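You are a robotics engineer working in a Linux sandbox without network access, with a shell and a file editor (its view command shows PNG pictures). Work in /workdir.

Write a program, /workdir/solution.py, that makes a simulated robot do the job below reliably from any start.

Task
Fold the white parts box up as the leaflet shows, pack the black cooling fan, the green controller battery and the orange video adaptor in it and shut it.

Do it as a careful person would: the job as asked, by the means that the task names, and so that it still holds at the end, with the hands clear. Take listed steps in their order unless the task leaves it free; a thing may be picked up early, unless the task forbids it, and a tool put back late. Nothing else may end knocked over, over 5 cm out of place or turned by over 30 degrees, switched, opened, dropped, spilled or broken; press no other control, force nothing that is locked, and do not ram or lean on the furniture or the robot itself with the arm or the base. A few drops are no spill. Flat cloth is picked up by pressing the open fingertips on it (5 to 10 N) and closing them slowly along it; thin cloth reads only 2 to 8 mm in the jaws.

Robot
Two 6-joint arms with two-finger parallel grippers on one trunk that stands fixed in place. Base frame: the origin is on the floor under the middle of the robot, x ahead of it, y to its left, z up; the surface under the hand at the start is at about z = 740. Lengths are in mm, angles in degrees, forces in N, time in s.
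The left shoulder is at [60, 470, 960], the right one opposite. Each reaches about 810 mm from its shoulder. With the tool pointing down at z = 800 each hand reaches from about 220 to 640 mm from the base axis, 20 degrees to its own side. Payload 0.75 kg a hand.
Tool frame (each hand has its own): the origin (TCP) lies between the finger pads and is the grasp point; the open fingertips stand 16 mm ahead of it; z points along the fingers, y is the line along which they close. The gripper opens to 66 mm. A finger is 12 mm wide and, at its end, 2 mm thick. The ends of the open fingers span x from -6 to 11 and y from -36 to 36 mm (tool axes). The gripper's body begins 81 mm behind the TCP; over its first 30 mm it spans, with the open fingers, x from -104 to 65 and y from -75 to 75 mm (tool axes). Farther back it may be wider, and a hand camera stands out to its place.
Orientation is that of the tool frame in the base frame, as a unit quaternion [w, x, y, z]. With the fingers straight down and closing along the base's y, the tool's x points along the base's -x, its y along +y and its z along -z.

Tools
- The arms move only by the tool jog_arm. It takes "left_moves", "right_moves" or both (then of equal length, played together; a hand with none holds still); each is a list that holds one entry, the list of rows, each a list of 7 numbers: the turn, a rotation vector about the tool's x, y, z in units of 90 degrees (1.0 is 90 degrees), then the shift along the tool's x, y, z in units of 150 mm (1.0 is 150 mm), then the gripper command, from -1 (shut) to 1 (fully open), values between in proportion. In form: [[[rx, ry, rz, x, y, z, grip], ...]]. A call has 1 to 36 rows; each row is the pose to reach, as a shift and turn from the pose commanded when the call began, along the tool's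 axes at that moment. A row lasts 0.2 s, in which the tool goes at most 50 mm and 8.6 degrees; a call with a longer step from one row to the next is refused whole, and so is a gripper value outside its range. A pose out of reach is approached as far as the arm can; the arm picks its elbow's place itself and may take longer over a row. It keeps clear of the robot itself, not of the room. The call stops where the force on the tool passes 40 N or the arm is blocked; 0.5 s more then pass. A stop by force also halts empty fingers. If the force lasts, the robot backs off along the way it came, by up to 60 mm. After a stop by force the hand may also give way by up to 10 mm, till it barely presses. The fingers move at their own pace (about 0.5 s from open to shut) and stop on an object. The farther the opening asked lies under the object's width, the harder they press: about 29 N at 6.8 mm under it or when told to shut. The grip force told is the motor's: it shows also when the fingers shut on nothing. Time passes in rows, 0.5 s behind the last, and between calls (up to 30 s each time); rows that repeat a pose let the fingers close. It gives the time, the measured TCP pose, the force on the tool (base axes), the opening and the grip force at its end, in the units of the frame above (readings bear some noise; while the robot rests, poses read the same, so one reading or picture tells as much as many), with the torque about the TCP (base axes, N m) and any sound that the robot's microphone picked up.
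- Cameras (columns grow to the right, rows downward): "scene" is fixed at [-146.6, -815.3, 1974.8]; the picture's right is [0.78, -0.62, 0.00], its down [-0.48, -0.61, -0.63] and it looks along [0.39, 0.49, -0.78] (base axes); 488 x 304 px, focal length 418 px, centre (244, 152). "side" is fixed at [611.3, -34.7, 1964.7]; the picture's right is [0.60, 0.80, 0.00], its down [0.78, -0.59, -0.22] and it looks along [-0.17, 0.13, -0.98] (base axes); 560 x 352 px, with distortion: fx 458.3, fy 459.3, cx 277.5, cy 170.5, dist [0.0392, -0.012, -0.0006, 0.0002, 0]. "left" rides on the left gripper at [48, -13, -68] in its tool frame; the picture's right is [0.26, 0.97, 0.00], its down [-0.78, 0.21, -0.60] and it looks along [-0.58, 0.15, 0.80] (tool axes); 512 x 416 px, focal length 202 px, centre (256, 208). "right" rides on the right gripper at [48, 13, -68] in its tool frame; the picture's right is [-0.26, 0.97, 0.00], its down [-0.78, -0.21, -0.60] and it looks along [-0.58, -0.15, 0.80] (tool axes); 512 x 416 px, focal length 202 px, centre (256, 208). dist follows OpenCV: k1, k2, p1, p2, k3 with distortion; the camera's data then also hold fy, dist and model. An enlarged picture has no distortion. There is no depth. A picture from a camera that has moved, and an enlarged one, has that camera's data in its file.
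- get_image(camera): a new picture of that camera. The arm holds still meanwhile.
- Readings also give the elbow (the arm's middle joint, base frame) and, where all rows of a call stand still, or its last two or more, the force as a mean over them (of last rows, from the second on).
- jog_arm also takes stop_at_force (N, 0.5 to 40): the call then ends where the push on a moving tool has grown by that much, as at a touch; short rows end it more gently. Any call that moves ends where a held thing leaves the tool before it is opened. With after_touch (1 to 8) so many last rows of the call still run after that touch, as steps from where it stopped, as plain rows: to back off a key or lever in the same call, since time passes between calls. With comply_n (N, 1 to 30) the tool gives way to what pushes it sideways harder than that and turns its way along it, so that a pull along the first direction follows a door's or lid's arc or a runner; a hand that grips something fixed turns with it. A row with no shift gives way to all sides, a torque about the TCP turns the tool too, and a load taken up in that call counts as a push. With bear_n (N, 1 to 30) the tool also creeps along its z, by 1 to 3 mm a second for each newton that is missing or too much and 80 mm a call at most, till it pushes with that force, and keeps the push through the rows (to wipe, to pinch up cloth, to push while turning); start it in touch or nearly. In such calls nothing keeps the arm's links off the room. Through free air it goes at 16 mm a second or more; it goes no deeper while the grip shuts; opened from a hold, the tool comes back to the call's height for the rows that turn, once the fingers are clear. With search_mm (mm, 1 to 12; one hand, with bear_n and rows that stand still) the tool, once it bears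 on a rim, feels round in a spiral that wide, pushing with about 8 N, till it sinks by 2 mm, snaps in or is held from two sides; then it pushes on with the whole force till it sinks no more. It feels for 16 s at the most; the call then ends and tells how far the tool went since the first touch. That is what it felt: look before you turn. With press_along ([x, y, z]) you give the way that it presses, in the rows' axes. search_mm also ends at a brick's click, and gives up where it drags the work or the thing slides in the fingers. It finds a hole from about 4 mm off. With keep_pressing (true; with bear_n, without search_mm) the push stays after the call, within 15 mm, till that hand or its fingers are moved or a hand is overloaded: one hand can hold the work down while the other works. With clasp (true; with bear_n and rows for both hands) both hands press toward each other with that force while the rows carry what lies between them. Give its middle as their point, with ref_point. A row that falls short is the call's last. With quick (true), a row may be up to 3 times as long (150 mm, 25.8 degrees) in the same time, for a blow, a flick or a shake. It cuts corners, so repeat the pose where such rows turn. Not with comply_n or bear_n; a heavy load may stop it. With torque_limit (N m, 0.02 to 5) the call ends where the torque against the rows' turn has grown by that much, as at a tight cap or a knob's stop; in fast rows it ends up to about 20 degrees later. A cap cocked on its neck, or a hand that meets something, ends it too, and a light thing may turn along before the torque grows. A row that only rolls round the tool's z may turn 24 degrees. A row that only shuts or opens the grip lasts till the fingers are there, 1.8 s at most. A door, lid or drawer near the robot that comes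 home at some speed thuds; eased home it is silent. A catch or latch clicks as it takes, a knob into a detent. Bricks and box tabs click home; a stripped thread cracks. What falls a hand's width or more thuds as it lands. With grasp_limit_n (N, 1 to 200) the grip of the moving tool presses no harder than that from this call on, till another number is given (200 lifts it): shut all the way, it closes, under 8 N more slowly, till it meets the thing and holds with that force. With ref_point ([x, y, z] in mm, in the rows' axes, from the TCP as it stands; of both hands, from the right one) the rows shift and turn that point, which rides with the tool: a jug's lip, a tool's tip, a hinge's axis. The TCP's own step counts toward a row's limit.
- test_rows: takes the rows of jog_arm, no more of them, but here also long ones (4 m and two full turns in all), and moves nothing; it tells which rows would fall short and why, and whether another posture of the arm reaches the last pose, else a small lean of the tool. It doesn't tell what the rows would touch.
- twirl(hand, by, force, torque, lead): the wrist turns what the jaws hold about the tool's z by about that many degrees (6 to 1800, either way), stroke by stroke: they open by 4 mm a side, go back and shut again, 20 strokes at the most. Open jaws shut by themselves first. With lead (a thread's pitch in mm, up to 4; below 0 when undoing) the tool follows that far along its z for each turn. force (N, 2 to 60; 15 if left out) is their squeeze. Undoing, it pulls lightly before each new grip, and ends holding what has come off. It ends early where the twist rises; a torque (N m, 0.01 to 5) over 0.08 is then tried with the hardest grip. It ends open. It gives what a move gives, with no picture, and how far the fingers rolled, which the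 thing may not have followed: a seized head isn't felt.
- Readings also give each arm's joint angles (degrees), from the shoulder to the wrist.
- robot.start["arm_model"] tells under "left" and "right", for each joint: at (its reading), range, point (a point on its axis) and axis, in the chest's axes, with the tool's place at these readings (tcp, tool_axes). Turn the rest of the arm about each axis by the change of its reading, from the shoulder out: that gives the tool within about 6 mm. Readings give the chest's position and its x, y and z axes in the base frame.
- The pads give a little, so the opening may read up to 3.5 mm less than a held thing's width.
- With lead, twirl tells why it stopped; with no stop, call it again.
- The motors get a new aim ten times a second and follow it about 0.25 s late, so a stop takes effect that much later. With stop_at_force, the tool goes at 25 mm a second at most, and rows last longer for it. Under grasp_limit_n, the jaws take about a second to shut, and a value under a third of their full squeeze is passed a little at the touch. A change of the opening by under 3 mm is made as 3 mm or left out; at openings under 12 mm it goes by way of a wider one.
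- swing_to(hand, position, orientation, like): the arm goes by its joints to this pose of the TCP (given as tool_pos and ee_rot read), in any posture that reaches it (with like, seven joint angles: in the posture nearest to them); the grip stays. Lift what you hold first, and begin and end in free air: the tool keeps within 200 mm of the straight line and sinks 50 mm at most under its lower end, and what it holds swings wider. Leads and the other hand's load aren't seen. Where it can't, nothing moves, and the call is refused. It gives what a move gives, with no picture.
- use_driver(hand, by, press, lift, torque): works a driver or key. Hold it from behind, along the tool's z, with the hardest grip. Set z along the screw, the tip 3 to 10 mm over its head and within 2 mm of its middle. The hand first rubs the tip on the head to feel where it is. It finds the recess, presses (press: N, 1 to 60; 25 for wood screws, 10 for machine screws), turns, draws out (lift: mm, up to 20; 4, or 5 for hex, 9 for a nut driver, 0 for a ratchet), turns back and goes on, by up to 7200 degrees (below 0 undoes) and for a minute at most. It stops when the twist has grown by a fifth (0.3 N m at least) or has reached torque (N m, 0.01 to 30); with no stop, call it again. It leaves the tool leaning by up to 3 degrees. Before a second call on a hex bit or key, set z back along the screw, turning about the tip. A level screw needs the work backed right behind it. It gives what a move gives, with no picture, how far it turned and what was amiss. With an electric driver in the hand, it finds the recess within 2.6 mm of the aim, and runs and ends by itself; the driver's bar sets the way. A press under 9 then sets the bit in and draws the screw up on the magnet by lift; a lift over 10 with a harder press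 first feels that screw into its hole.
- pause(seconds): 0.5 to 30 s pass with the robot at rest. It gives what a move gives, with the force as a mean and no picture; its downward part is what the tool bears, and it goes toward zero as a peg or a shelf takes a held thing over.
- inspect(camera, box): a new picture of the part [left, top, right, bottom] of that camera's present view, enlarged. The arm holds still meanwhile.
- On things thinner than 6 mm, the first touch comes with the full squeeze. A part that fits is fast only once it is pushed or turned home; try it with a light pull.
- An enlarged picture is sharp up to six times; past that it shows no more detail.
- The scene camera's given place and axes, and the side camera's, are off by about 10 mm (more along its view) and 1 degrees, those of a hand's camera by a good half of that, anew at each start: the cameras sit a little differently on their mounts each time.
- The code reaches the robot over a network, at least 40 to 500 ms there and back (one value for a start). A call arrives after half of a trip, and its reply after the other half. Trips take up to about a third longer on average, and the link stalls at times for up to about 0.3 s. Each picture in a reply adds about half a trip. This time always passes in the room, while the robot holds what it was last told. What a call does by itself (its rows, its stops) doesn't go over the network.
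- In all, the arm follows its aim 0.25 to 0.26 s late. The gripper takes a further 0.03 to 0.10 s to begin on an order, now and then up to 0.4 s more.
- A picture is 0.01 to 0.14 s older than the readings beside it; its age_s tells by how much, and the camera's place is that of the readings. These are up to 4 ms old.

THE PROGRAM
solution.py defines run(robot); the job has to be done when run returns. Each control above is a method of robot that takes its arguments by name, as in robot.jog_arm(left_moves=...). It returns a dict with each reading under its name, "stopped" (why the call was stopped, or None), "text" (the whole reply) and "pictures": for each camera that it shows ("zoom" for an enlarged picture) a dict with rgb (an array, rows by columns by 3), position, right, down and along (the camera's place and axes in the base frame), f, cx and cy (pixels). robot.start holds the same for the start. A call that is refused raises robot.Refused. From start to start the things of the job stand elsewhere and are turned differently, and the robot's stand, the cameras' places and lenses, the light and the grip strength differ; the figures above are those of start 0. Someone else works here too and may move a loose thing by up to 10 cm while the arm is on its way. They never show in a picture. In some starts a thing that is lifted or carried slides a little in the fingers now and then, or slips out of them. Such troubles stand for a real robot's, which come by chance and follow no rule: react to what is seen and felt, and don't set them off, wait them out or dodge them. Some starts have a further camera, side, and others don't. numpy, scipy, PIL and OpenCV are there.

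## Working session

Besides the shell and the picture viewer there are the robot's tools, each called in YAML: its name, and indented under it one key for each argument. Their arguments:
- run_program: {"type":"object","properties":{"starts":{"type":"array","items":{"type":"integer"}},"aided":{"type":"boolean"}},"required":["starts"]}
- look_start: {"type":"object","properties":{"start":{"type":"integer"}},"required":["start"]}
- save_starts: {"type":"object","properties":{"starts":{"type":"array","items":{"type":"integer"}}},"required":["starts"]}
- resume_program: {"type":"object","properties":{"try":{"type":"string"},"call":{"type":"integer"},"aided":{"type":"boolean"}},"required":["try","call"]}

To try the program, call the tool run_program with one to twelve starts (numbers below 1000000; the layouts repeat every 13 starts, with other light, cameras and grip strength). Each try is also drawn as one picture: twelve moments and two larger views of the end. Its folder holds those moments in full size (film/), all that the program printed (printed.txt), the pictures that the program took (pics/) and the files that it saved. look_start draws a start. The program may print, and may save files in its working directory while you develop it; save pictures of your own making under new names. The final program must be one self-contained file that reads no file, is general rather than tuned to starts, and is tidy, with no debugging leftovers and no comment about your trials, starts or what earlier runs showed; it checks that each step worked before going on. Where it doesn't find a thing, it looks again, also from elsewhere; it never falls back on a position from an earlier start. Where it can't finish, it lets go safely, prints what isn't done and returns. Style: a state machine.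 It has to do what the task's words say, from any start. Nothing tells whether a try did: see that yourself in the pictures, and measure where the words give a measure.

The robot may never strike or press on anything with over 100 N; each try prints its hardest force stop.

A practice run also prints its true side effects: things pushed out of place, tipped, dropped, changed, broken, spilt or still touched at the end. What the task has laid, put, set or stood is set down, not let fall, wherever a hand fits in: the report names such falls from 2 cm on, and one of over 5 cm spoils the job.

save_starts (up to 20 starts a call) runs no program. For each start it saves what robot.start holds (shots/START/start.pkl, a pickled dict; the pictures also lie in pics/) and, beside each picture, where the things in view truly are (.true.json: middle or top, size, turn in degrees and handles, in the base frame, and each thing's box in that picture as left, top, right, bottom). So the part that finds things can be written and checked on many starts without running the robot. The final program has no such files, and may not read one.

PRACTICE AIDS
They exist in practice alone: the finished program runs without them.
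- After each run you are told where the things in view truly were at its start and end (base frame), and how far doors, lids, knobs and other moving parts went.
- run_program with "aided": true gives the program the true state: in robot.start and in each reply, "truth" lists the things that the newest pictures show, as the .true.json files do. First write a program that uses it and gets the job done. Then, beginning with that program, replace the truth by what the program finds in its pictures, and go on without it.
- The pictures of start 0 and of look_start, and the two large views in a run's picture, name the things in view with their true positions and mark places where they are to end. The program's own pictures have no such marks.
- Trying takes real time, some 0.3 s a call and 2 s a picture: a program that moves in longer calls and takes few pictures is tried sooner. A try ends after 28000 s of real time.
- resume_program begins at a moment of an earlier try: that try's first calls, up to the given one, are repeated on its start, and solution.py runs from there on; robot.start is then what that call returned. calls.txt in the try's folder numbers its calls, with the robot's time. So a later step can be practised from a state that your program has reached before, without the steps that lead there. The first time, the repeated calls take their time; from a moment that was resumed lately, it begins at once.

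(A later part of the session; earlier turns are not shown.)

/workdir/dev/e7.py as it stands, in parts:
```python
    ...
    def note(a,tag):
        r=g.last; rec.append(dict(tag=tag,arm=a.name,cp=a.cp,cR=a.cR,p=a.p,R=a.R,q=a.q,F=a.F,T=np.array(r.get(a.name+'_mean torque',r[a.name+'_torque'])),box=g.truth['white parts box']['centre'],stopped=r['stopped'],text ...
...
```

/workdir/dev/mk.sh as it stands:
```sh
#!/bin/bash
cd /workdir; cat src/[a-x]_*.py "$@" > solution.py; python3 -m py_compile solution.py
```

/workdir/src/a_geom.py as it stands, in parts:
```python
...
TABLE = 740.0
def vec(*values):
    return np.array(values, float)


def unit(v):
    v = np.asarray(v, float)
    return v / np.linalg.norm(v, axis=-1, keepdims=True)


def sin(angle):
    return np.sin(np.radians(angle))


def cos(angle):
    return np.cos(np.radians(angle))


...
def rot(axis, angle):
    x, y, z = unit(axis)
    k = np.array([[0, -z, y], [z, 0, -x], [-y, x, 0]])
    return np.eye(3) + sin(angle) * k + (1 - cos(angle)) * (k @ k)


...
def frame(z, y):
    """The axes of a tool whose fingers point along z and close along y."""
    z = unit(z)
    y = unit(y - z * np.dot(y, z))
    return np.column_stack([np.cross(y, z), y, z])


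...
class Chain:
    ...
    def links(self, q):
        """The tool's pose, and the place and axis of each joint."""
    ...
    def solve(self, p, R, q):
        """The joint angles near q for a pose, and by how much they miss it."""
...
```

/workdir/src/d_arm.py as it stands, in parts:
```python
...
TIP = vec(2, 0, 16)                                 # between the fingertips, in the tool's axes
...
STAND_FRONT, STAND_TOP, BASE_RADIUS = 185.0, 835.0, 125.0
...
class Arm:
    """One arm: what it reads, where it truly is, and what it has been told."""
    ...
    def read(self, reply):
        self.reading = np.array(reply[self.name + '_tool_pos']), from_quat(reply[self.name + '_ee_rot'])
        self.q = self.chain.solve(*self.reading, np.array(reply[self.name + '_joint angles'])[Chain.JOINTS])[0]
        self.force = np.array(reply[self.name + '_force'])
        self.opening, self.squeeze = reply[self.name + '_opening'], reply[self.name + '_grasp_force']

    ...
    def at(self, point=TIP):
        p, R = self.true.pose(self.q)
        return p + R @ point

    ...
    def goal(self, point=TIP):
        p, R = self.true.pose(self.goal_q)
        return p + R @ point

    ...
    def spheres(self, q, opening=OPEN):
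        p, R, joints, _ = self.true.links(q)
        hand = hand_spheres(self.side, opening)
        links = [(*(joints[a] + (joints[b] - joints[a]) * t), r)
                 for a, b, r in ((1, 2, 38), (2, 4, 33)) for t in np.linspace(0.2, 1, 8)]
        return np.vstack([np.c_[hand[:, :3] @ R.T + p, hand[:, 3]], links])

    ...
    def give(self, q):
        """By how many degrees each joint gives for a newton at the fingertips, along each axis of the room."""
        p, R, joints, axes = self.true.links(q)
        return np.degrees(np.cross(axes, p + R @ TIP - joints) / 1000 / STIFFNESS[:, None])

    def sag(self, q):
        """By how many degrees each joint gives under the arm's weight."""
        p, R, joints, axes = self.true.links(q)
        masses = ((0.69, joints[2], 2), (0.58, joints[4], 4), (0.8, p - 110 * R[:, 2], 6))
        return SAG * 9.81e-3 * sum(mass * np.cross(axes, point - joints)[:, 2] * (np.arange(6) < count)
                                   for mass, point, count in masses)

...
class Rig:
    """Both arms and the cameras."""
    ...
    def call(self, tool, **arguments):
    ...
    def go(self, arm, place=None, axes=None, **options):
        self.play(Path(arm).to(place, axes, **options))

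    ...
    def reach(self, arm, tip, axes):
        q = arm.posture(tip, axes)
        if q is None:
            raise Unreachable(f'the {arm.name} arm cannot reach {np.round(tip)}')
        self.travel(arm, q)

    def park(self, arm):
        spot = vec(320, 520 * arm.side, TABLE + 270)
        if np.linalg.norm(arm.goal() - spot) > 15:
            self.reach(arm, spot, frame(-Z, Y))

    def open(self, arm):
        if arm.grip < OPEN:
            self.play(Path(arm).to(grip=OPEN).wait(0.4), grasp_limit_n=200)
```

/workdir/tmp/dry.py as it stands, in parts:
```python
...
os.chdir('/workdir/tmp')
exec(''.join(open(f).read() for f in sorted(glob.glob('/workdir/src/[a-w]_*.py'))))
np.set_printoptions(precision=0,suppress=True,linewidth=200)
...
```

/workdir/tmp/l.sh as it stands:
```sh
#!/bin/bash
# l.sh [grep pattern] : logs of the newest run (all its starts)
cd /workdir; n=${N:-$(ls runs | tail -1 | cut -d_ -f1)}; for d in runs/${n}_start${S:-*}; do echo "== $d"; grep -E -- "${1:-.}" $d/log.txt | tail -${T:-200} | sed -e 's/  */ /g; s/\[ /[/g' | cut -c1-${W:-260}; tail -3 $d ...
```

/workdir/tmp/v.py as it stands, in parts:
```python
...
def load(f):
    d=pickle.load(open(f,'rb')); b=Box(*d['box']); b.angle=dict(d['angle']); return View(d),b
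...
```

```bash
cd /workdir; cat > tmp/t12.py <<'E'
import glob,os,sys,json,pickle,time
exec(''.join(open(f).read() for f in sorted(glob.glob('/workdir/src/[a-w]_*.py'))))
np.set_printoptions(precision=0,suppress=True,linewidth=200)
rows=pickle.load(open('/workdir/runs/084_start0/probe.pkl','rb'))
st=pickle.load(open('/workdir/shots/0/start.pkl','rb')); arms={n:Arm(n,st) for n in('left','right')}
print(collections.Counter(re.sub(r'[\d.]+','#',r[5])[:150] for r in rows).most_common(6))
out=[]
for n,tip,R,q,g,t in rows:
    a=arms[n]; s=a.spheres(q,40)[10:-16]; x,y,z=s[:,:3].T; sh=a.true.points[1]
    g1=np.hypot(np.maximum(x-STAND_FRONT,0),np.maximum(z-STAND_TOP,0))-s[:,3]; g2=np.hypot(x-sh[0],y-sh[1])-BASE_RADIUS-s[:,3]
    hit="robot's body" in t; m=re.search(r'short by ([\d.]+)',t)
    out.append((hit,g,g1.min(),g2.min(),g1.argmin(),s[g1.argmin(),:3],float(m[1]) if m else 0,tip))
for lo in range(-12,50,6): print(lo,[sum(1 for o in out if lo<=o[1]<lo+6 and o[0]==h) for h in(True,False)])
for o in sorted(out,key=lambda o:-o[1]):
    if o[0] and o[1]>4: print(*[np.round(v) for v in o[1:]])
E
python3 tmp/t12.py | head -60
```

```text
[('every row is in reach', 325), ("left hand would fall short: row # (row #: the arm would meet the robot's body; short by # mm and # degrees; no clear posture reaches the last pose fro", 69), ("right hand would fall short: row # (row #: the arm would meet the robot's body; short by # mm and # degrees; no clear posture reaches the last pose fr", 57), ('right hand would fall short: row # (row #: joint # at its end (# is at the shoulder); short by # mm and # degrees; another posture of the arm reaches ', 31), ('left hand would fall short: row # (row #: joint # at its end (# is at the shoulder); short by # mm and # degrees; another posture of the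 arm reaches t', 13), ('right hand would fall short: row # (row #: joint # at its end (# is at the shoulder); short by # mm and # degrees; no clear posture reaches the last p', 13)]
-12 [26, 24]
-6 [19, 25]
0 [9, 29]
6 [18, 32]
12 [19, 36]
18 [15, 48]
24 [10, 53]
30 [5, 44]
36 [6, 38]
42 [0, 44]
48 [0, 20]
42.0 42.0 344.0 12 [208.   8. 888.] 34.0 [211. -35. 792.]
39.0 39.0 108.0 12 [239. 297. 847.] 36.0 [199. 247. 763.]
38.0 45.0 38.0 0 [ 163. -316.  902.] 42.0 [ 208. -260.  791.]
37.0 37.0 343.0 12 [230. -17. 863.] 44.0 [202.  41. 780.]
37.0 37.0 127.0 9 [ 226. -252.  877.] 22.0 [ 201. -161.  786.]
36.0 57.0 36.0 11 [176. 268. 920.] 10.0 [200. 348. 797.]
35.0 53.0 35.0 11 [197. 264. 915.] 45.0 [192. 339. 786.]
35.0 35.0 115.0 0 [ 161. -215.  892.] 46.0 [ 218. -160.  786.]
34.0 34.0 56.0 4 [ 190. -314.  891.] 11.0 [ 230. -273.  772.]
33.0 33.0 148.0 11 [210. 116. 891.] 22.0 [203. 215. 780.]
32.0 32.0 75.0 0 [191. 291. 888.] 5.0 [229. 236. 774.]
30.0 30.0 216.0 11 [134.  59. 893.] 36.0 [218.  77. 771.]
29.0 29.0 182.0 12 [229. -80. 846.] 44.0 [ 208. -157.  778.]
28.0 28.0 267.0 12 [226. -98. 852.] 83.0 [195. -39. 770.]
28.0 28.0 83.0 5 [177. 272. 885.] 66.0 [206. 219. 768.]
27.0 27.0 134.0 12 [207. 237. 872.] 32.0 [196. 225. 769.]
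27.0 27.0 75.0 12 [ 213. -281.  868.] 59.0 [ 198. -206.  796.]
27.0 27.0 110.0 11 [ 195. -244.  889.] 30.0 [ 196. -147.  776.]
27.0 27.0 64.0 0 [201. 221. 881.] 25.0 [197. 320. 794.]
25.0 25.0 277.0 11 [211.  38. 881.] 51.0 [208. -56. 766.]
24.0 24.0 189.0 8 [ 198. -141.  879.] 77.0 [ 206. -117.  760.]
24.0 24.0 313.0 12 [159.  72. 875.] 76.0 [197.  19. 792.]
24.0 24.0 337.0 12 [213.  17. 863.] 13.0 [211. -25. 767.]
23.0 23.0 285.0 2 [200.  -1. 878.] 112.0 [192. -18. 759.]
22.0 22.0 302.0 9 [163. -33. 879.] 48.0 [241.  11. 783.]
22.0 22.0 215.0 0 [ 193. -134.  878.] 17.0 [240. -76. 770.]
22.0 22.0 32.0 12 [223. 413. 827.] 12.0 [205. 332. 762.]
22.0 22.0 345.0 12 [205.  -7. 867.] 50.0 [237.  40. 779.]
21.0 21.0 114.0 12 [168. 240. 872.] 25.0 [208. 223. 776.]
21.0 21.0 82.0 12 [196. 293. 870.] 29.0 [221. 262. 773.]
20.0 41.0 20.0 12 [ 200. -293.  890.] 21.0 [ 198. -316.  787.]
20.0 20.0 230.0 9 [183. 114. 877.] 32.0 [195.   9. 799.]
19.0 19.0 116.0 4 [ 158. -155.  876.] 45.0 [ 209. -248.  798.]
18.0 18.0 28.0 11 [ 215. -375.  871.] 24.0 [ 223. -264.  773.]
18.0 18.0 41.0 11 [230. 358. 846.] 49.0 [204. 222. 792.]
18.0 18.0 223.0 12 [ 208. -137.  860.] 39.0 [232. -65. 788.]
17.0 17.0 316.0 11 [109. -39. 880.] 103.0 [205. -44. 767.]
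17.0 17.0 117.0 4 [ 201. -211.  871.] 34.0 [ 201. -252.  746.]
17.0 17.0 109.0 11 [ 113. -160.  880.] 15.0 [ 225. -204.  794.]
17.0 17.0 132.0 4 [ 164. -154.  874.] 29.0 [ 241. -214.  785.]
16.0 16.0 335.0 11 [ 226. -115.  852.] 56.0 [213.   3. 762.]
16.0 16.0 109.0 12 [ 217. -176.  837.] 16.0 [ 229. -255.  768.]
16.0 16.0 54.0 4 [ 119. -256.  873.] 54.0 [ 221. -264.  790.]
16.0 16.0 97.0 11 [ 152. -123.  879.] 61.0 [ 209. -233.  797.]
16.0 16.0 214.0 12 [196. -20. 865.] 69.0 [219. -65. 773.]
16.0 16.0 79.0 12 [177. 284. 867.] 49.0 [214. 242. 777.]
15.0 15.0 161.0 12 [214. 210. 847.] 18.0 [209. 124. 787.]
15.0 15.0 107.0 12 [206. 191. 858.] 24.0 [194. 241. 766.]
```

```bash
cd /workdir; cat >> tmp/t12.py <<'E'
print('----')
D=[]
for n,tip,R,q,g,t in rows:
    if "joint" in t: continue
    a=arms[n]; p=tip-R@TIP; D.append((p,R,a.side,"robot's body" in t))
P=np.array([d[0] for d in D]);RR=np.array([d[1] for d in D]);S=np.array([d[2] for d in D]);H=np.array([d[3] for d in D])
def gaps(x):
    F,T,B=x[:3]; sp=[(0,0,x[3],x[4]),(0,x[5],x[6],x[7]),(0,-x[5],x[6],x[7]),(x[8],0,x[9],x[10]),(x[11],0,x[12],x[13]),(0,0,-150,x[14])]
    sp=np.array(sp); c=P[:,None]+sp[:,:3]@RR.transpose(0,2,1); X_,Y_,Z_=np.moveaxis(c,-1,0)
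    g=np.minimum(np.hypot(np.maximum(X_-F,0),np.maximum(Z_-T,0)),np.hypot(X_-60,Y_-470*S[:,None])-B)-sp[:,3]
    return g.min(1)
def loss(x):
    g=gaps(x); return np.sum(np.where(H,3,1)*np.logaddexp(0,np.where(H,g,-g)/3))+0.002*np.sum((x-x0)**2)
from scipy.optimize import minimize
x0=np.array([185,835,125,0,25,55,-103,30,-80,-108,40,53,-75,30,35.])
r=minimize(loss,x0,method='Powell'); r=minimize(loss,r.x,method='BFGS'); g=gaps(r.x); print(r.x,r.fun,(H&(g>0)).sum(),(~H&(g<0)).sum(),np.sort(g[H])[-8:],np.sort(g[~H])[:8])
E
python3 tmp/t12.py | sed -n '/----/,$p'
```

```text
----
[ 187.  840.  114.  -19.   35.   32.  -73.   32.  -75. -113.   29.   36.  -77.    9.   29.] 107.63003003215819 9 26 [0. 1. 1. 1. 1. 1. 2. 3.] [-35. -16.  -9.  -7.  -6.  -5.  -5.  -4.]
```

```bash
cd /workdir; N=083 S=0 T=900 W=150 tmp/l.sh | grep -E -- '---|swept|folded|cranked|released|MISHAP|pinched|rocked|pressed|!!' | sed -e 's/, 74[123]\]/]/' | head -130
```

```text
170s #78 --- carry battery left lean 40 skew 0 lift 26 to [330. -110.]: [420, 224] 10 
185s #86 --- side+ left 1 at 0: [420, 224] 10 
201s #92 cranked: [416, 225] 10 side+=7 | l e[-15.1 -1. -16.8] F[0 0 5] w0.0 g22.5
204s #93 released: [411, 224] 9 | l e[0.1 -1.3 1.2] F[1 -1 -5] w66.0 g0.1
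217s #97 --- side+ left 1 at 7: [411, 224] 9 
233s #103 cranked: [397, 223] 9 side+=50 | l e[-5.9 -0.1 -2.1] F[-2 4 18] w41.5 g8.8
236s #104 released: [394, 225] 9 side+=20 | l e[-1.2 0.1 1.1] F[2 -1 -6] w66.0 g0.0
251s #108 --- side+ left 1 at 19: [394, 225] 9 
269s #114 cranked: [382, 224] 9 side+=78 | l e[-2.8 1.1 -2.1] F[3 1 14] w44.7 g5.6
273s #115 released: [380, 225] 9 side+=42 | l e[0.9 0.4 0.2] F[2 -1 -6] w66.0 g0.1
288s #119 --- side+ left 1 at 41: [380, 225] 9 
298s #124 folded: [370, 224] 9 side+=104 | l e[-5.4 0.8 -0.2] F[9 -3 7] w27.9 g0.1
303s #126 released: [364, 224] 9 side+=57 | l e[0.4 -1.5 1.2] F[1 -1 -6] w66.0 g0.0
312s #130 --- side+ left 1 at 56: [364, 224] 9 
323s #135 folded: [354, 223] 9 side+=138 front ear+=-6 back ear+=-6 | l e[-0.7 2.2 -0.3] F[6 -2 13] w24.7 g3.2
329s #137 released: [351, 224] 9 side+=79 | l e[-0.7 0.8 -0.2] F[1 -1 -7] w66.0 g0.1
333s #139 --- slide left pinch [91.4 0. 25.4] to [405. 210. 10.]: [351, 224] 9 
358s #147 --- side- left 1 at 0: [406, 220] 11 
374s #153 cranked: [410, 226] 11 side-=25 | l e[5.8 10.1 -6.1] F[-2 0 3] w30.3 g0.2
377s #154 released: [410, 225] 11 | l e[-1.2 0.6 -0.5] F[1 0 -7] w65.6 g0.0
385s #158 --- side- left 1 at 25: [410, 225] 11 
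404s #164 cranked: [418, 233] 12 side-=131 | l e[6.3 9.7 -5.4] F[2 -1 3] w2.4 g9.9
407s #165 released: [423, 234] 11 side-=70 | l e[0.1 1.2 0.8] F[1 0 -6] w66.0 g0.0
414s #169 --- side- left 1 at 70: [423, 234] 11 
425s #174 folded: [432, 238] 12 side-=137 front ear-=-5 back ear-=-5 | l e[-0.7 2.9 -0.2] F[-11 2 11] w25.3 g2.2
431s #176 released: [435, 239] 11 side-=79 | l e[-0.3 0.9 0.1] F[1 -1 -6] w65.6 g0.0
439s #180 --- back ear+ left 1 at -0: [435, 239] 11 
448s #182 swept: [435, 240] 11 back ear+=136 | l e[-3.7 2.2 -1.6] F[-9 3 21] w50.2 g0.8
455s #184 released: [434, 239] 11 side+=64 back ear+=77 | l e[0.6 0.3 -0.3] F[0 0 -6] w36.7 g0.0
463s #189 --- back ear+ left 1 at 77: [434, 239] 11 
469s #190 swept: [421, 232] 11 side+=71 back ear+=143 | l e[-3.5 2. -1.4] F[-9 3 23] w51.3 g0.2
475s #192 released: [422, 230] 11 back ear+=83 | l e[-0. 0.6 0.7] F[5 -2 -5] w28.2 g0.2
482s #197 --- back ear- left -1 at -0: [422, 230] 11 
491s #199 swept: [442, 233] 21 back ear-=130 | l e[1.1 2.1 -0.8] F[-4 3 18] w50.0 g0.0
498s #201 released: [440, 231] 20 side-=75 back ear-=73 | l e[1.3 -1.2 0.2] F[-1 0 -7] w36.2 g0.0
506s #206 --- back ear- left -1 at 73: [440, 231] 20 
513s #207 swept: [442, 230] 21 back ear-=134 | l e[1.7 3.6 -1.1] F[1 2 17] w50.7 g0.0
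518s #209 released: [437, 226] 21 side-=67 back ear-=78 | l e[0.5 -0. 0.4] F[1 -1 -5] w27.4 g0.1
522s #212 --- slide left pinch [95.2 0. 24.3] to [405. 240. -15.]: [437, 226] 21 
545s #220 --- front ear+ left 1 at 0: [410, 247] -14 side+=79
555s #222 swept: [411, 246] -14 side+=83 front ear+=127 | l e[-4.3 0.6 -0.9] F[-3 1 13] w42.3 g0.1
561s #224 released: [410, 249] -14 side+=73 front ear+=72 | l e[0.8 -0.2 0.7] F[0 -1 -6] w34.9 g0.0
577s #230 --- front ear- left 1 at -1: [410, 249] -14 
586s #232 swept: [470, 228] -30 t1 side-=92 front ear-=13 | l e[-4.2 -0.8 -0.8] F[2 -5 10] w42.5 g4.8
593s #234 released: [474, 225] -32 side-=79 front ear-=15 | l e[-1.7 -1.2 0.6] F[4 -5 -6] w36.6 g0.1
608s #241 --- front ear- left 1 at 7: [474, 225] -32 
616s #242 swept: [469, 227] -33 side-=85 front ear-=129 | l e[-1. 0.1 -1.1] F[7 -7 9] w43.2 g0.1
622s #244 released: [469, 230] -33 side-=74 front ear-=72 | l e[-0.5 0.7 -0.7] F[2 -1 -6] w36.0 g0.1
630s #249 --- inner left -1 at 0: [469, 230] -33 
648s #256 cranked: [471, 234] -32 top=12 inner=35 | l e[1.8 -1.2 2.8] F[-2 2 6] w34.2 g7.0
651s #257 released: [470, 235] -32 inner=14 | l e[1.7 0.6 -0.5] F[1 -1 -6] w66.0 g0.0
655s #261 --- inner left -1 at 11: [470, 235] -32 
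674s #267 cranked: [475, 244] -32 inner=17 | l e[3.1 3. -0.4] F[-4 2 4] w0.0 g0.1
677s #268 released: [470, 241] -33 | l e[-0. 0.2 0.3] F[1 0 -6] w65.5 g0.0
683s #272 --- inner left -1 at 13: [470, 241] -33 
702s #278 cranked: [475, 249] -32 inner=46 | l e[1.9 0.5 1.4] F[-7 3 6] w36.9 g4.9
705s #279 released: [473, 250] -32 inner=22 | l e[-0.5 1.8 0. ] F[2 -2 -5] w65.6 g0.1
709s #283 --- inner left -1 at 22: [473, 250] -32 
728s #289 cranked: [477, 257] -32 top=9 inner=56 | l e[0.8 0.8 0.1] F[-7 2 7] w36.6 g5.8
731s #290 released: [475, 259] -32 inner=29 | l e[-0.3 -0.4 0.9] F[1 -2 -6] w66.0 g0.0
740s #294 --- inner left -1 at 28: [475, 259] -32 
759s #300 cranked: [479, 265] -32 top=7 inner=67 | l e[0.1 -0. 0.3] F[-5 3 9] w33.2 g5.0
762s #301 released: [479, 267] -32 inner=36 | l e[0.4 0.6 -1.6] F[1 0 -6] w65.6 g0.1
770s #305 --- inner left -1 at 38: [479, 267] -32 
780s #310 folded: [480, 270] -32 inner=102 | l e[-1.2 1.4 -0.1] F[-8 2 20] w4.8 g0.1
785s #312 released: [483, 276] -32 inner=56 | l e[0.2 -1. -0. ] F[2 -1 -6] w65.5 g0.0
792s #316 --- inner left -1 at 57: [483, 276] -32 
804s #321 folded: [499, 304] -31 side+=75 top=17 inner=94 | l e[-1.1 0.6 0.2] F[-6 1 5] w24.0 g0.1
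809s #323 released: [497, 306] -32 front=6 top=10 inner=56 | l e[1. 0.6 1.6] F[0 0 -5] w66.0 g0.0
814s #327 --- inner left -1 at 69: [497, 306] -32 
825s #332 folded: [503, 310] -31 front ear+=85 front ear-=84 back ear-=76 front=37 top=86 inner=24 | l e[-0.9 -5.1 9.9] F[-11 1 18] w30.6 g18.0
831s #334 released: [501, 314] -31 front ear+=72 front ear-=72 front=12 top=48 inner=52 | l e[-2.2 -0.1 0.2] F[1 -1 -6] w65.6 g0.1
840s #338 --- front left -1 at 12: [501, 314] -31 
861s #344 cranked: [515, 341] -30 front ear+=76 front ear-=76 back ear+=81 front=52 top=54 inner=44 | l e[4. 9. -1.1] F[-7 0 6] w43.2 g5.0
864s #345 released: [513, 343] -31 front ear+=72 front ear-=72 front=24 top=48 | l e[-0.9 0.5 -0.6] F[2 1 -4] w66.0 g0.0
870s #349 --- front left -1 at 25: [513, 343] -31 
891s #355 cranked: [528, 375] -29 side+=73 front ear+=80 front ear-=80 front=60 inner=40 | l e[2.5 8.4 1.1] F[-7 0 7] w40.3 g6.5
895s #356 released: [527, 376] -30 front ear+=72 front ear-=72 front=32 top=48 inner=42 | l e[-0.4 1.2 1.1] F[1 -1 -6] w65.6 g0.1
900s #358 --- slide left pinch [-93.4 0. 24.9] to [495. 360. -30.]: [527, 376] -30 
926s #366 --- front left -1 at 23: [487, 377] -29 side-=80 front=23
947s #372 cranked: [491, 388] -28 side+=76 side-=77 front ear+=109 front ear-=107 front=91 top=38 inner=40 | l e[0.3 5. 0.2] F[-4 -2 12] w37.6 g4
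950s #373 released: [490, 391] -28 front ear+=76 front ear-=76 front=50 top=42 | l e[-0.7 0.8 -1.8] F[3 -1 -6] w65.8 g0.2
954s #375 --- slide left pinch [93.2 0. 25. ] to [375. 105. 10.]: [490, 391] -28 
978s #381 --- roll right (-1, -30): [378, 118] 10 side+=79 front=47
 !! #389 stopped in row 30 (right hand): the held thing left the tool; the commanded pose is now the measured one F[0.5 -0.7 5.6] [-1.5 -2.7 0. ]
 !! #393 stopped in row 14 (right hand): the held thing left the tool; the commanded pose is now the measured one F[0.5 -0.5 5.4] [-1.1 -4.9 0.9]
1011s #398 pinched: [379, 119] 11 side-=88 front ear+=90 front ear-=90 front=90 top=72 inner=108 | r e[-3. 2.6 0.7] F[2 2 2] w8.3 g24.4 || e[-0.3
 !! #400 heard: click, click F[1.3 -0.8 19.8] [-2.3 -3.1 10.7]
1016s #400 rocked: [378, 119] 11 top=80 inner=101 | r e[-2.8 2.3 -0.9] F[-2 -3 11] w8.8 g28.9 || e[-0.2 2.7 -1.1] F[1 -1 20]
1075s #416 --- wing+ left 1 at 0: [378, 119] 11 side+=89 top=78
1092s #422 cranked: [378, 121] 11 wing+=23 | l e[-7.6 1.7 -5.8] F[-1 0 2] w25.3 g0.0
1095s #423 released: [377, 121] 11 | l e[-0.3 -0.4 0.8] F[1 -1 -6] w65.6 g0.1
1105s #427 --- wing+ left 1 at 14: [377, 121] 11 
1124s #433 cranked: [366, 114] 17 wing+=63 | l e[-4.9 1.2 -3.1] F[1 -2 5] w32.6 g6.1
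1128s #434 released: [365, 115] 17 wing+=45 | l e[-0.1 -1.3 -1.2] F[1 -1 -7] w66.0 g0.1
1142s #438 --- back ear- left -1 at 76: [365, 115] 17 
1149s #439 swept: [366, 116] 18 back ear-=145 | l e[3.2 4.2 -1. ] F[-2 6 20] w51.9 g0.1
1154s #441 released: [362, 113] 18 back ear-=85 | l e[-0.2 1.8 -0.1] F[0 0 -7] w27.4 g0.0
1163s #446 --- wing+ left 1 at 46: [362, 113] 18 
1173s #451 folded: [356, 112] 19 wing+=103 | l e[-4. 0.8 0.1] F[0 1 20] w29.6 g0.1
1178s #453 released: [352, 111] 19 wing+=57 | l e[0. 0. 1.5] F[0 0 -7] w66.0 g0.1
1185s #457 --- wing+ left 1 at 56: [352, 111] 19 
1197s #462 folded: [349, 110] 20 wing+=149 | l e[-1.8 0.9 -1.2] F[4 -1 13] w23.1 g0.0
1203s #464 released: [348, 112] 20 wing+=85 | l e[-0.7 1.1 0.9] F[1 -1 -6] w66.0 g0.0
1207s #466 --- slide left pinch [87.3 0. 25.9] to [360. 105. -15.]: [348, 112] 20 
1233s #474 --- wing- left 1 at 1: [359, 112] -13 
1251s #482 cranked: [359, 112] -14 wing-=26 | l e[1.1 0.7 -2.8] F[-6 2 3] w24.7 g0.1
1255s #483 released: [359, 112] -13 | l e[-0.7 0.2 1.1] F[1 0 -6] w65.8 g0.0
1264s #487 --- wing- left 1 at 26: [359, 112] -13 
1283s #493 cranked: [364, 110] -14 wing-=126 | l e[-0.1 0.4 -1.7] F[-5 2 4] w3.1 g11.1
1287s #494 released: [368, 108] -15 wing-=68 | l e[-0.4 0. 1. ] F[1 0 -6] w66.0 g0.1
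1296s #498 --- wing- left 1 at 68: [368, 108] -15 
1308s #503 folded: [369, 106] -17 wing-=140 | l e[-1.2 1.1 0.1] F[-10 3 6] w23.6 g1.7
1314s #505 released: [372, 106] -17 wing-=80 | l e[-0.6 1.1 0.1] F[1 -1 -5] w65.6 g0.1
1325s #509 --- wing- left 1 at 80: [372, 106] -17 
1336s #514 folded: [374, 103] -19 wing-=137 | l e[-1.8 1.5 0.3] F[-2 1 5] w24.5 g1.0
1342s #516 released: [376, 103] -19 wing-=81 | l e[0.9 -0.1 -0.2] F[1 0 -6] w66.0 g0.1
1350s #520 --- flap left 1 at 0: [376, 103] -19 
1367s #526 cranked: [369, 89] -19 flap=35 | l e[-8.2 -10.6 -6.9] F[-4 5 3] w26.9 g0.0
1370s #527 released: [369, 88] -18 | l e[-0.2 0. 0.3] F[1 0 -6] w65.8 g0.0
1378s #531 --- flap left 1 at 35: [369, 88] -18 
1393s #536 folded: [361, 68] -19 flap=64 | l e[1.6 4.5 0.1] F[-1 10 15] w28.6 g3.7
1399s #538 released: [355, 62] -19 flap=34 | l e[0.3 -1.2 0.3] F[0 -1 -6] w66.0 g0.1
1405s #540 --- slide left pinch [-87.4 0. 25.9] to [360. 90. -15.]: [355, 62] -19 
1428s #548 --- flap left 1 at 34: [358, 98] -15 
1438s #553 folded: [352, 76] -15 flap=64 | l e[0.8 6. 0.3] F[-3 10 18] w28.7 g4.8
1444s #555 released: [350, 74] -15 flap=35 | l e[-1.2 1.3 1.4] F[0 0 -6] w66.0 g0.1
1446s #557 --- slide left pinch [87.3 35. 25.9] to [345. 90. -15.]: [350, 74] -15 
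1465s #565 --- flap left 1 at 35: [345, 96] -14 
1476s #570 folded: [336, 72] -15 back ear-=83 flap=62 | l e[0.6 3.4 0.4] F[-1 9 17] w28.1 g5.6
```

```bash
cd /workdir; cat > dev/g2.py <<'E'
def run(robot):
    rig=Rig(robot); rows=[]; arm=rig.right
    for a in reversed(rig.arms): rig.park(a)
    for spot in (vec(300,-180,TABLE),vec(480,-170,TABLE)):
        out=unit((spot-arm.true.points[1])*(1,1,0)); side=np.cross(Z,out)
        ax=lambda t: frame(out*sin(t)-Z*cos(t),out)@rot(Z,0)
        ax=lambda t: frame(out*sin(t)-Z*cos(t),side)
        rig.reach(arm,spot+Z*50,ax(10)); rig.go(arm,grip=0,rows=4)
        for push in (0,6,12,18,24):
            h=25 if push==0 else 0
            rig.go(arm,spot+Z*h,ax(10),speed=40); rig.go(arm,push=-push*Z,rows=2)
            if push==6: z0=arm.at()[2]-TABLE
            if push: h=z0
            for t in (14,18,22,18,14,10,6,10):
                q0=arm.q.copy()
                try: rig.go(arm,spot+Z*h,ax(t),rows=3)
                except Failed as e: rig.note('fail',e); continue
                r=rig.call('pause',seconds=0.5); qc=arm.chain.solve(*arm.command,arm.q)[0]
                p,R,J,A=arm.chain.links(arm.q); tip=p+R@TIP
                Jt=np.vstack([np.cross(A,tip-J).T/1000,A.T]); n=np.linalg.solve(Jt,np.r_[0,0,0,-side])
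                Jp=np.vstack([np.cross(A,p-J).T/1000,A.T]); tau=Jp.T@np.r_[r['right_force'],r['right_torque']]
                rows.append(dict(spot=spot,push=push,t=t,dq=arm.q-q0,q=arm.q.copy(),qc=qc,tau=tau,n=n,sag=arm.sag(arm.q),give=arm.give(arm.q),F=r['right_force'],e=arm.at()-arm.goal(),heading=arm.heading.copy()))
        rig.go(arm,push=np.zeros(3)); rig.go(arm,spot+Z*60)
    pickle.dump(rows,open('probe.pkl','wb'))
E
dev/mk.sh dev/g2.py
```

```text
(no output)
```

run_program:
  starts: [6]

```text
start 6: the program ran to its end; ended at 265 s after 192 calls; force stops 0; side effects: none; picture: runs/085_start6/film.png
truly, at the start (base frame, mm): white parts box middle [438.0, 322.0, 741.0], turned 6.0 degrees; black cooling fan middle [612.0, 115.0, 748.0], turned 32.0 degrees; white parts box inside top [437.0, 323.0, 743.0], turned 6.0 degrees; green controller battery middle [503.0, 26.0, 748.0], turned -79.0 degrees; orange video adaptor middle [541.0, -106.0, 748.0], turned -148.0 degrees; white parts box back wall middle [428.0, 420.0, 741.0], turned to 0.0 degrees (shut 90.0, open 0.0); white parts box left side middle [329.0, 311.0, 741.0], turned to 0.0 degrees (shut 90.0, open 0.0); white parts box front wall middle [447.0, 223.0, 741.0], turned to -0.0 degrees (shut 90.0, open 0.0); white parts box right side middle [546.0, 332.0, 741.0], turned to 0.0 degrees (shut 90.0, open 0.0); white parts box wall top middle [450.0, 197.0, 741.0], turned to 0.0 degrees (shut 90.0, open 0.0); white parts box left back ear middle [320.0, 409.0, 741.0], turned to 0.0 degrees (shut 90.0, open 0.0); white parts box left front ear middle [339.0, 210.0, 741.0], turned to -0.0 degrees (shut 90.0, open 0.0); white parts box right back ear middle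 [536.0, 430.0, 741.0], turned to 0.0 degrees (shut 90.0, open 0.0); white parts box inner wall middle [452.0, 172.0, 741.0], turned to 0.0 degrees (shut 90.0, open 0.0); white parts box right front ear middle [556.0, 231.0, 741.0], turned to -0.0 degrees (shut 90.0, open 0.0); green test plug middle [415.0, -238.0, 745.0], turned 90.0 degrees
truly, at the end (base frame, mm): white parts box middle [438.0, 322.0, 741.0], turned 6.0 degrees; black cooling fan middle [612.0, 115.0, 748.0], turned 32.0 degrees; white parts box inside top [437.0, 323.0, 743.0], turned 6.0 degrees; green controller battery middle [503.0, 26.0, 748.0], turned -79.0 degrees; orange video adaptor middle [541.0, -106.0, 748.0], turned -148.0 degrees; white test plug middle [505.0, -246.0, 745.0], turned 90.0 degrees; yellow test plug middle [475.0, -254.0, 745.0], turned 90.0 degrees; black test plug middle [535.0, -238.0, 745.0], turned 90.0 degrees; green test plug middle [415.0, -238.0, 745.0], turned 90.0 degrees; red test plug middle [445.0, -262.0, 745.0], turned 90.0 degrees; blue test plug middle [565.0, -262.0, 745.0], turned 90.0 degrees; orange test plug middle [595.0, -254.0, 745.0], turned 90.0 degrees; flash programmer middle [697.0, -345.0, 767.0], turned -90.0 degrees; white parts box left lid wing middle [320.0, 507.0, 741.0], turned to 0.0 degrees (shut 90.0, open 0.0); white parts box lid middle [419.0, 514.0, 741.0], turned to 0.0 degrees (shut 90.0, open 0.0); white parts box left back ear middle [320.0, 409.0, 741.0], turned to 0.0 degrees (shut 90.0, open 0.0)
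truly, parts that move: white parts box back wall turns from 90 (shut) to 0 (open) degrees: 0 at the start, 0 to 0 on the way, 0 at the end; white parts box left side turns from 90 (shut) to 0 (open) degrees: 0 at the start, 0 to 0 on the way, 0 at the end; white parts box front wall turns from 90 (shut) to 0 (open) degrees: -0 at the start, -0 to -0 on the way, -0 at the end; white parts box right side turns from 90 (shut) to 0 (open) degrees: 0 at the start, 0 to 0 on the way, 0 at the end; white parts box wall top turns from 90 (shut) to 0 (open) degrees: 0 at the start, 0 to 0 on the way, 0 at the end; white parts box left back ear turns from 90 (shut) to 0 (open) degrees: 0 at the start, 0 to 0 on the way, 0 at the end; white parts box left front ear turns from 90 (shut) to 0 (open) degrees: -0 at the start, -0 to -0 on the way, -0 at the end; white parts box right back ear turns from 90 (shut) to 0 (open) degrees: 0 at the start, 0 to 0 on the way, 0 at the end
```

```bash
cd /workdir; cat > tmp/t12.py <<'E'
import pickle,numpy as np
np.set_printoptions(precision=2,suppress=True,linewidth=200)
R=pickle.load(open('/workdir/runs/085_start6/probe.pkl','rb'))
K=np.array([65,265,255,85,150,30.]);FR=np.array([0.09,0.29,0.24,0.18,0.22,0.2])
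for r in R:
    if r['t'] in(22,6):
        load=r['sag']+r['give']@np.array([0,0,-r['push']]); f=np.radians(FR+.5*abs(load))*K
        print(int(r['spot'][0]),r['push'],r['t'],'n.tau %.2f model %.2f'%(r['n']@r['tau'],abs(r['n'])@f),'F',np.array(r['F']),'tau',r['tau'][[1,2,4]],'K dq',(np.radians(r['qc']-r['q']-r['sag'])*K)[[1,2,4]],'dq',r['dq'][[1,2,4]],'e',r['e'].round(1))
print(R[0]['n'],R[-1]['n'],R[0]['sag'],R[-1]['sag'])
E
python3 tmp/t12.py
```

```text
300 0 22 n.tau -0.43 model 2.74 F [ 6.4  6.  -5.2] tau [ 0.69 -2.4  -0.91] K dq [-2.69  1.59 -0.92] dq [-0.72  3.25 -6.52] e [-0.6  0.3  0.3]
300 0 6 n.tau 0.40 model 3.70 F [-4.9 -5.7  1.5] tau [0.5  2.67 1.18] K dq [ 3.14 -2.01  0.44] dq [ 1.56 -3.52  6.02] e [-1.1 -0.2 -0.4]
300 6 22 n.tau -0.52 model 2.42 F [-1.9 -0.5 11.7] tau [-3.51 -1.11 -0.07] K dq [ 2.46  1.35 -2.  ] dq [-0.48  3.02 -6.5 ] e [-3.5 -0.4  1.3]
300 6 6 n.tau 0.45 model 2.63 F [-3.2 -5.8  5.7] tau [-1.14  1.5   0.83] K dq [ 5.   -1.89  1.28] dq [ 1.39 -3.5   6.17] e [-0.4 -2.6 -0.5]
300 12 22 n.tau -0.51 model 3.59 F [ 0.9  4.4 10.2] tau [-4.17 -3.45 -1.11] K dq [ 4.88  1.78 -0.02] dq [-0.46  3.05 -6.56] e [-3.7 -0.5  1.2]
300 12 6 n.tau 0.34 model 3.01 F [-3.6 -5.3 12.3] tau [-3.53  0.31  0.8 ] K dq [ 5.77  0.66 -0.36] dq [ 1.54 -3.77  6.6 ] e [-0.1 -2.7 -0.7]
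300 18 22 n.tau -0.54 model 4.15 F [ 2.7  4.8 14.6] tau [-6.1  -5.   -1.69] K dq [ 6.14  3.71 -0.1 ] dq [-0.5   3.12 -6.62] e [-3.9 -0.5  1.3]
300 18 6 n.tau 0.26 model 3.99 F [-4.4 -6.9 22.1] tau [-6.72 -0.62  1.08] K dq [9.12 0.65 0.12] dq [ 1.37 -3.4   5.98] e [-0.1 -3.  -0.7]
300 24 22 n.tau -0.54 model 5.47 F [ 1.9  4.  18.9] tau [-7.46 -5.34 -1.82] K dq [7.1  5.55 0.42] dq [-0.49  3.32 -7.16] e [-3.8 -0.3  1.2]
300 24 6 n.tau 0.28 model 4.97 F [ -4.5 -10.   19.6] tau [-5.28  0.95  1.62] K dq [ 7.79 -1.24  0.15] dq [ 1.42 -3.49  6.13] e [ 0.1 -3.  -0.6]
480 0 22 n.tau -0.44 model 4.02 F [ 7.8  6.9 -5. ] tau [ 0.99 -2.32 -1.25] K dq [-3.49  0.73 -0.41] dq [-1.43  4.11 -6.74] e [-1.  -0.6 -0.6]
480 0 6 n.tau 0.47 model 5.70 F [-8.5 -6.7  1.2] tau [1.02 3.31 1.83] K dq [ 4.39 -2.98  1.06] dq [ 2.2  -4.69  6.41] e [-0.2 -0.9 -0.3]
480 6 22 n.tau -0.47 model 2.89 F [3.4 3.8 4.4] tau [-2.89 -2.87 -0.88] K dq [ 2.38  1.33 -0.17] dq [-1.36  4.11 -6.93] e [-2.6  1.6  1.3]
480 6 6 n.tau 0.47 model 3.75 F [-6.9 -4.7  5.1] tau [-1.25  1.47  1.22] K dq [ 6.03 -0.94  0.97] dq [ 2.17 -4.87  6.95] e [-0.5 -1.8 -0.5]
480 12 22 n.tau -0.50 model 4.02 F [ 3.3  1.6 13.1] tau [-7.03 -4.73 -1.25] K dq [ 5.99  3.53 -0.12] dq [-1.17  3.59 -6.15] e [-3.1  1.3  1.3]
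480 12 6 n.tau 0.38 model 4.32 F [-4.9 -3.2  8.7] tau [-3.57 -0.36  0.7 ] K dq [ 8.63 -0.6   1.49] dq [ 2.   -4.49  6.31] e [-0.5 -2.  -0.5]
480 18 22 n.tau -0.49 model 5.61 F [ 4.8  4.1 15.3] tau [-8.76 -6.49 -1.97] K dq [ 7.41  6.29 -0.04] dq [-1.35  4.11 -6.95] e [-3.1  1.2  1.2]
480 18 6 n.tau 0.36 model 6.25 F [-8.3 -6.5  9.2] tau [-2.77  1.36  1.72] K dq [ 6.84 -0.73  0.14] dq [ 2.24 -4.99  6.89] e [-0.3 -1.8 -0.6]
480 24 22 n.tau -0.50 model 7.20 F [ 8.2  7.7 13.7] tau [-8.98 -8.07 -2.82] K dq [8.28 7.36 0.91] dq [-1.2   3.68 -6.23] e [-3.3  1.3  1.2]
480 24 6 n.tau 0.42 model 8.19 F [-10.7  -7.2   8.3] tau [-1.84  2.46  2.19] K dq [ 6.11 -1.66 -0.59] dq [ 2.28 -4.97  6.87] e [-0.5 -1.8 -0.7]
[ 0.   -0.28  0.83 -0.01 -1.55  0.01] [-0.   -0.48  1.14  0.02 -1.66 -0.02] [ 0.   -0.77 -0.27 -0.   -0.05 -0.  ] [ 0.   -1.13 -0.36  0.   -0.04 -0.  ]
```

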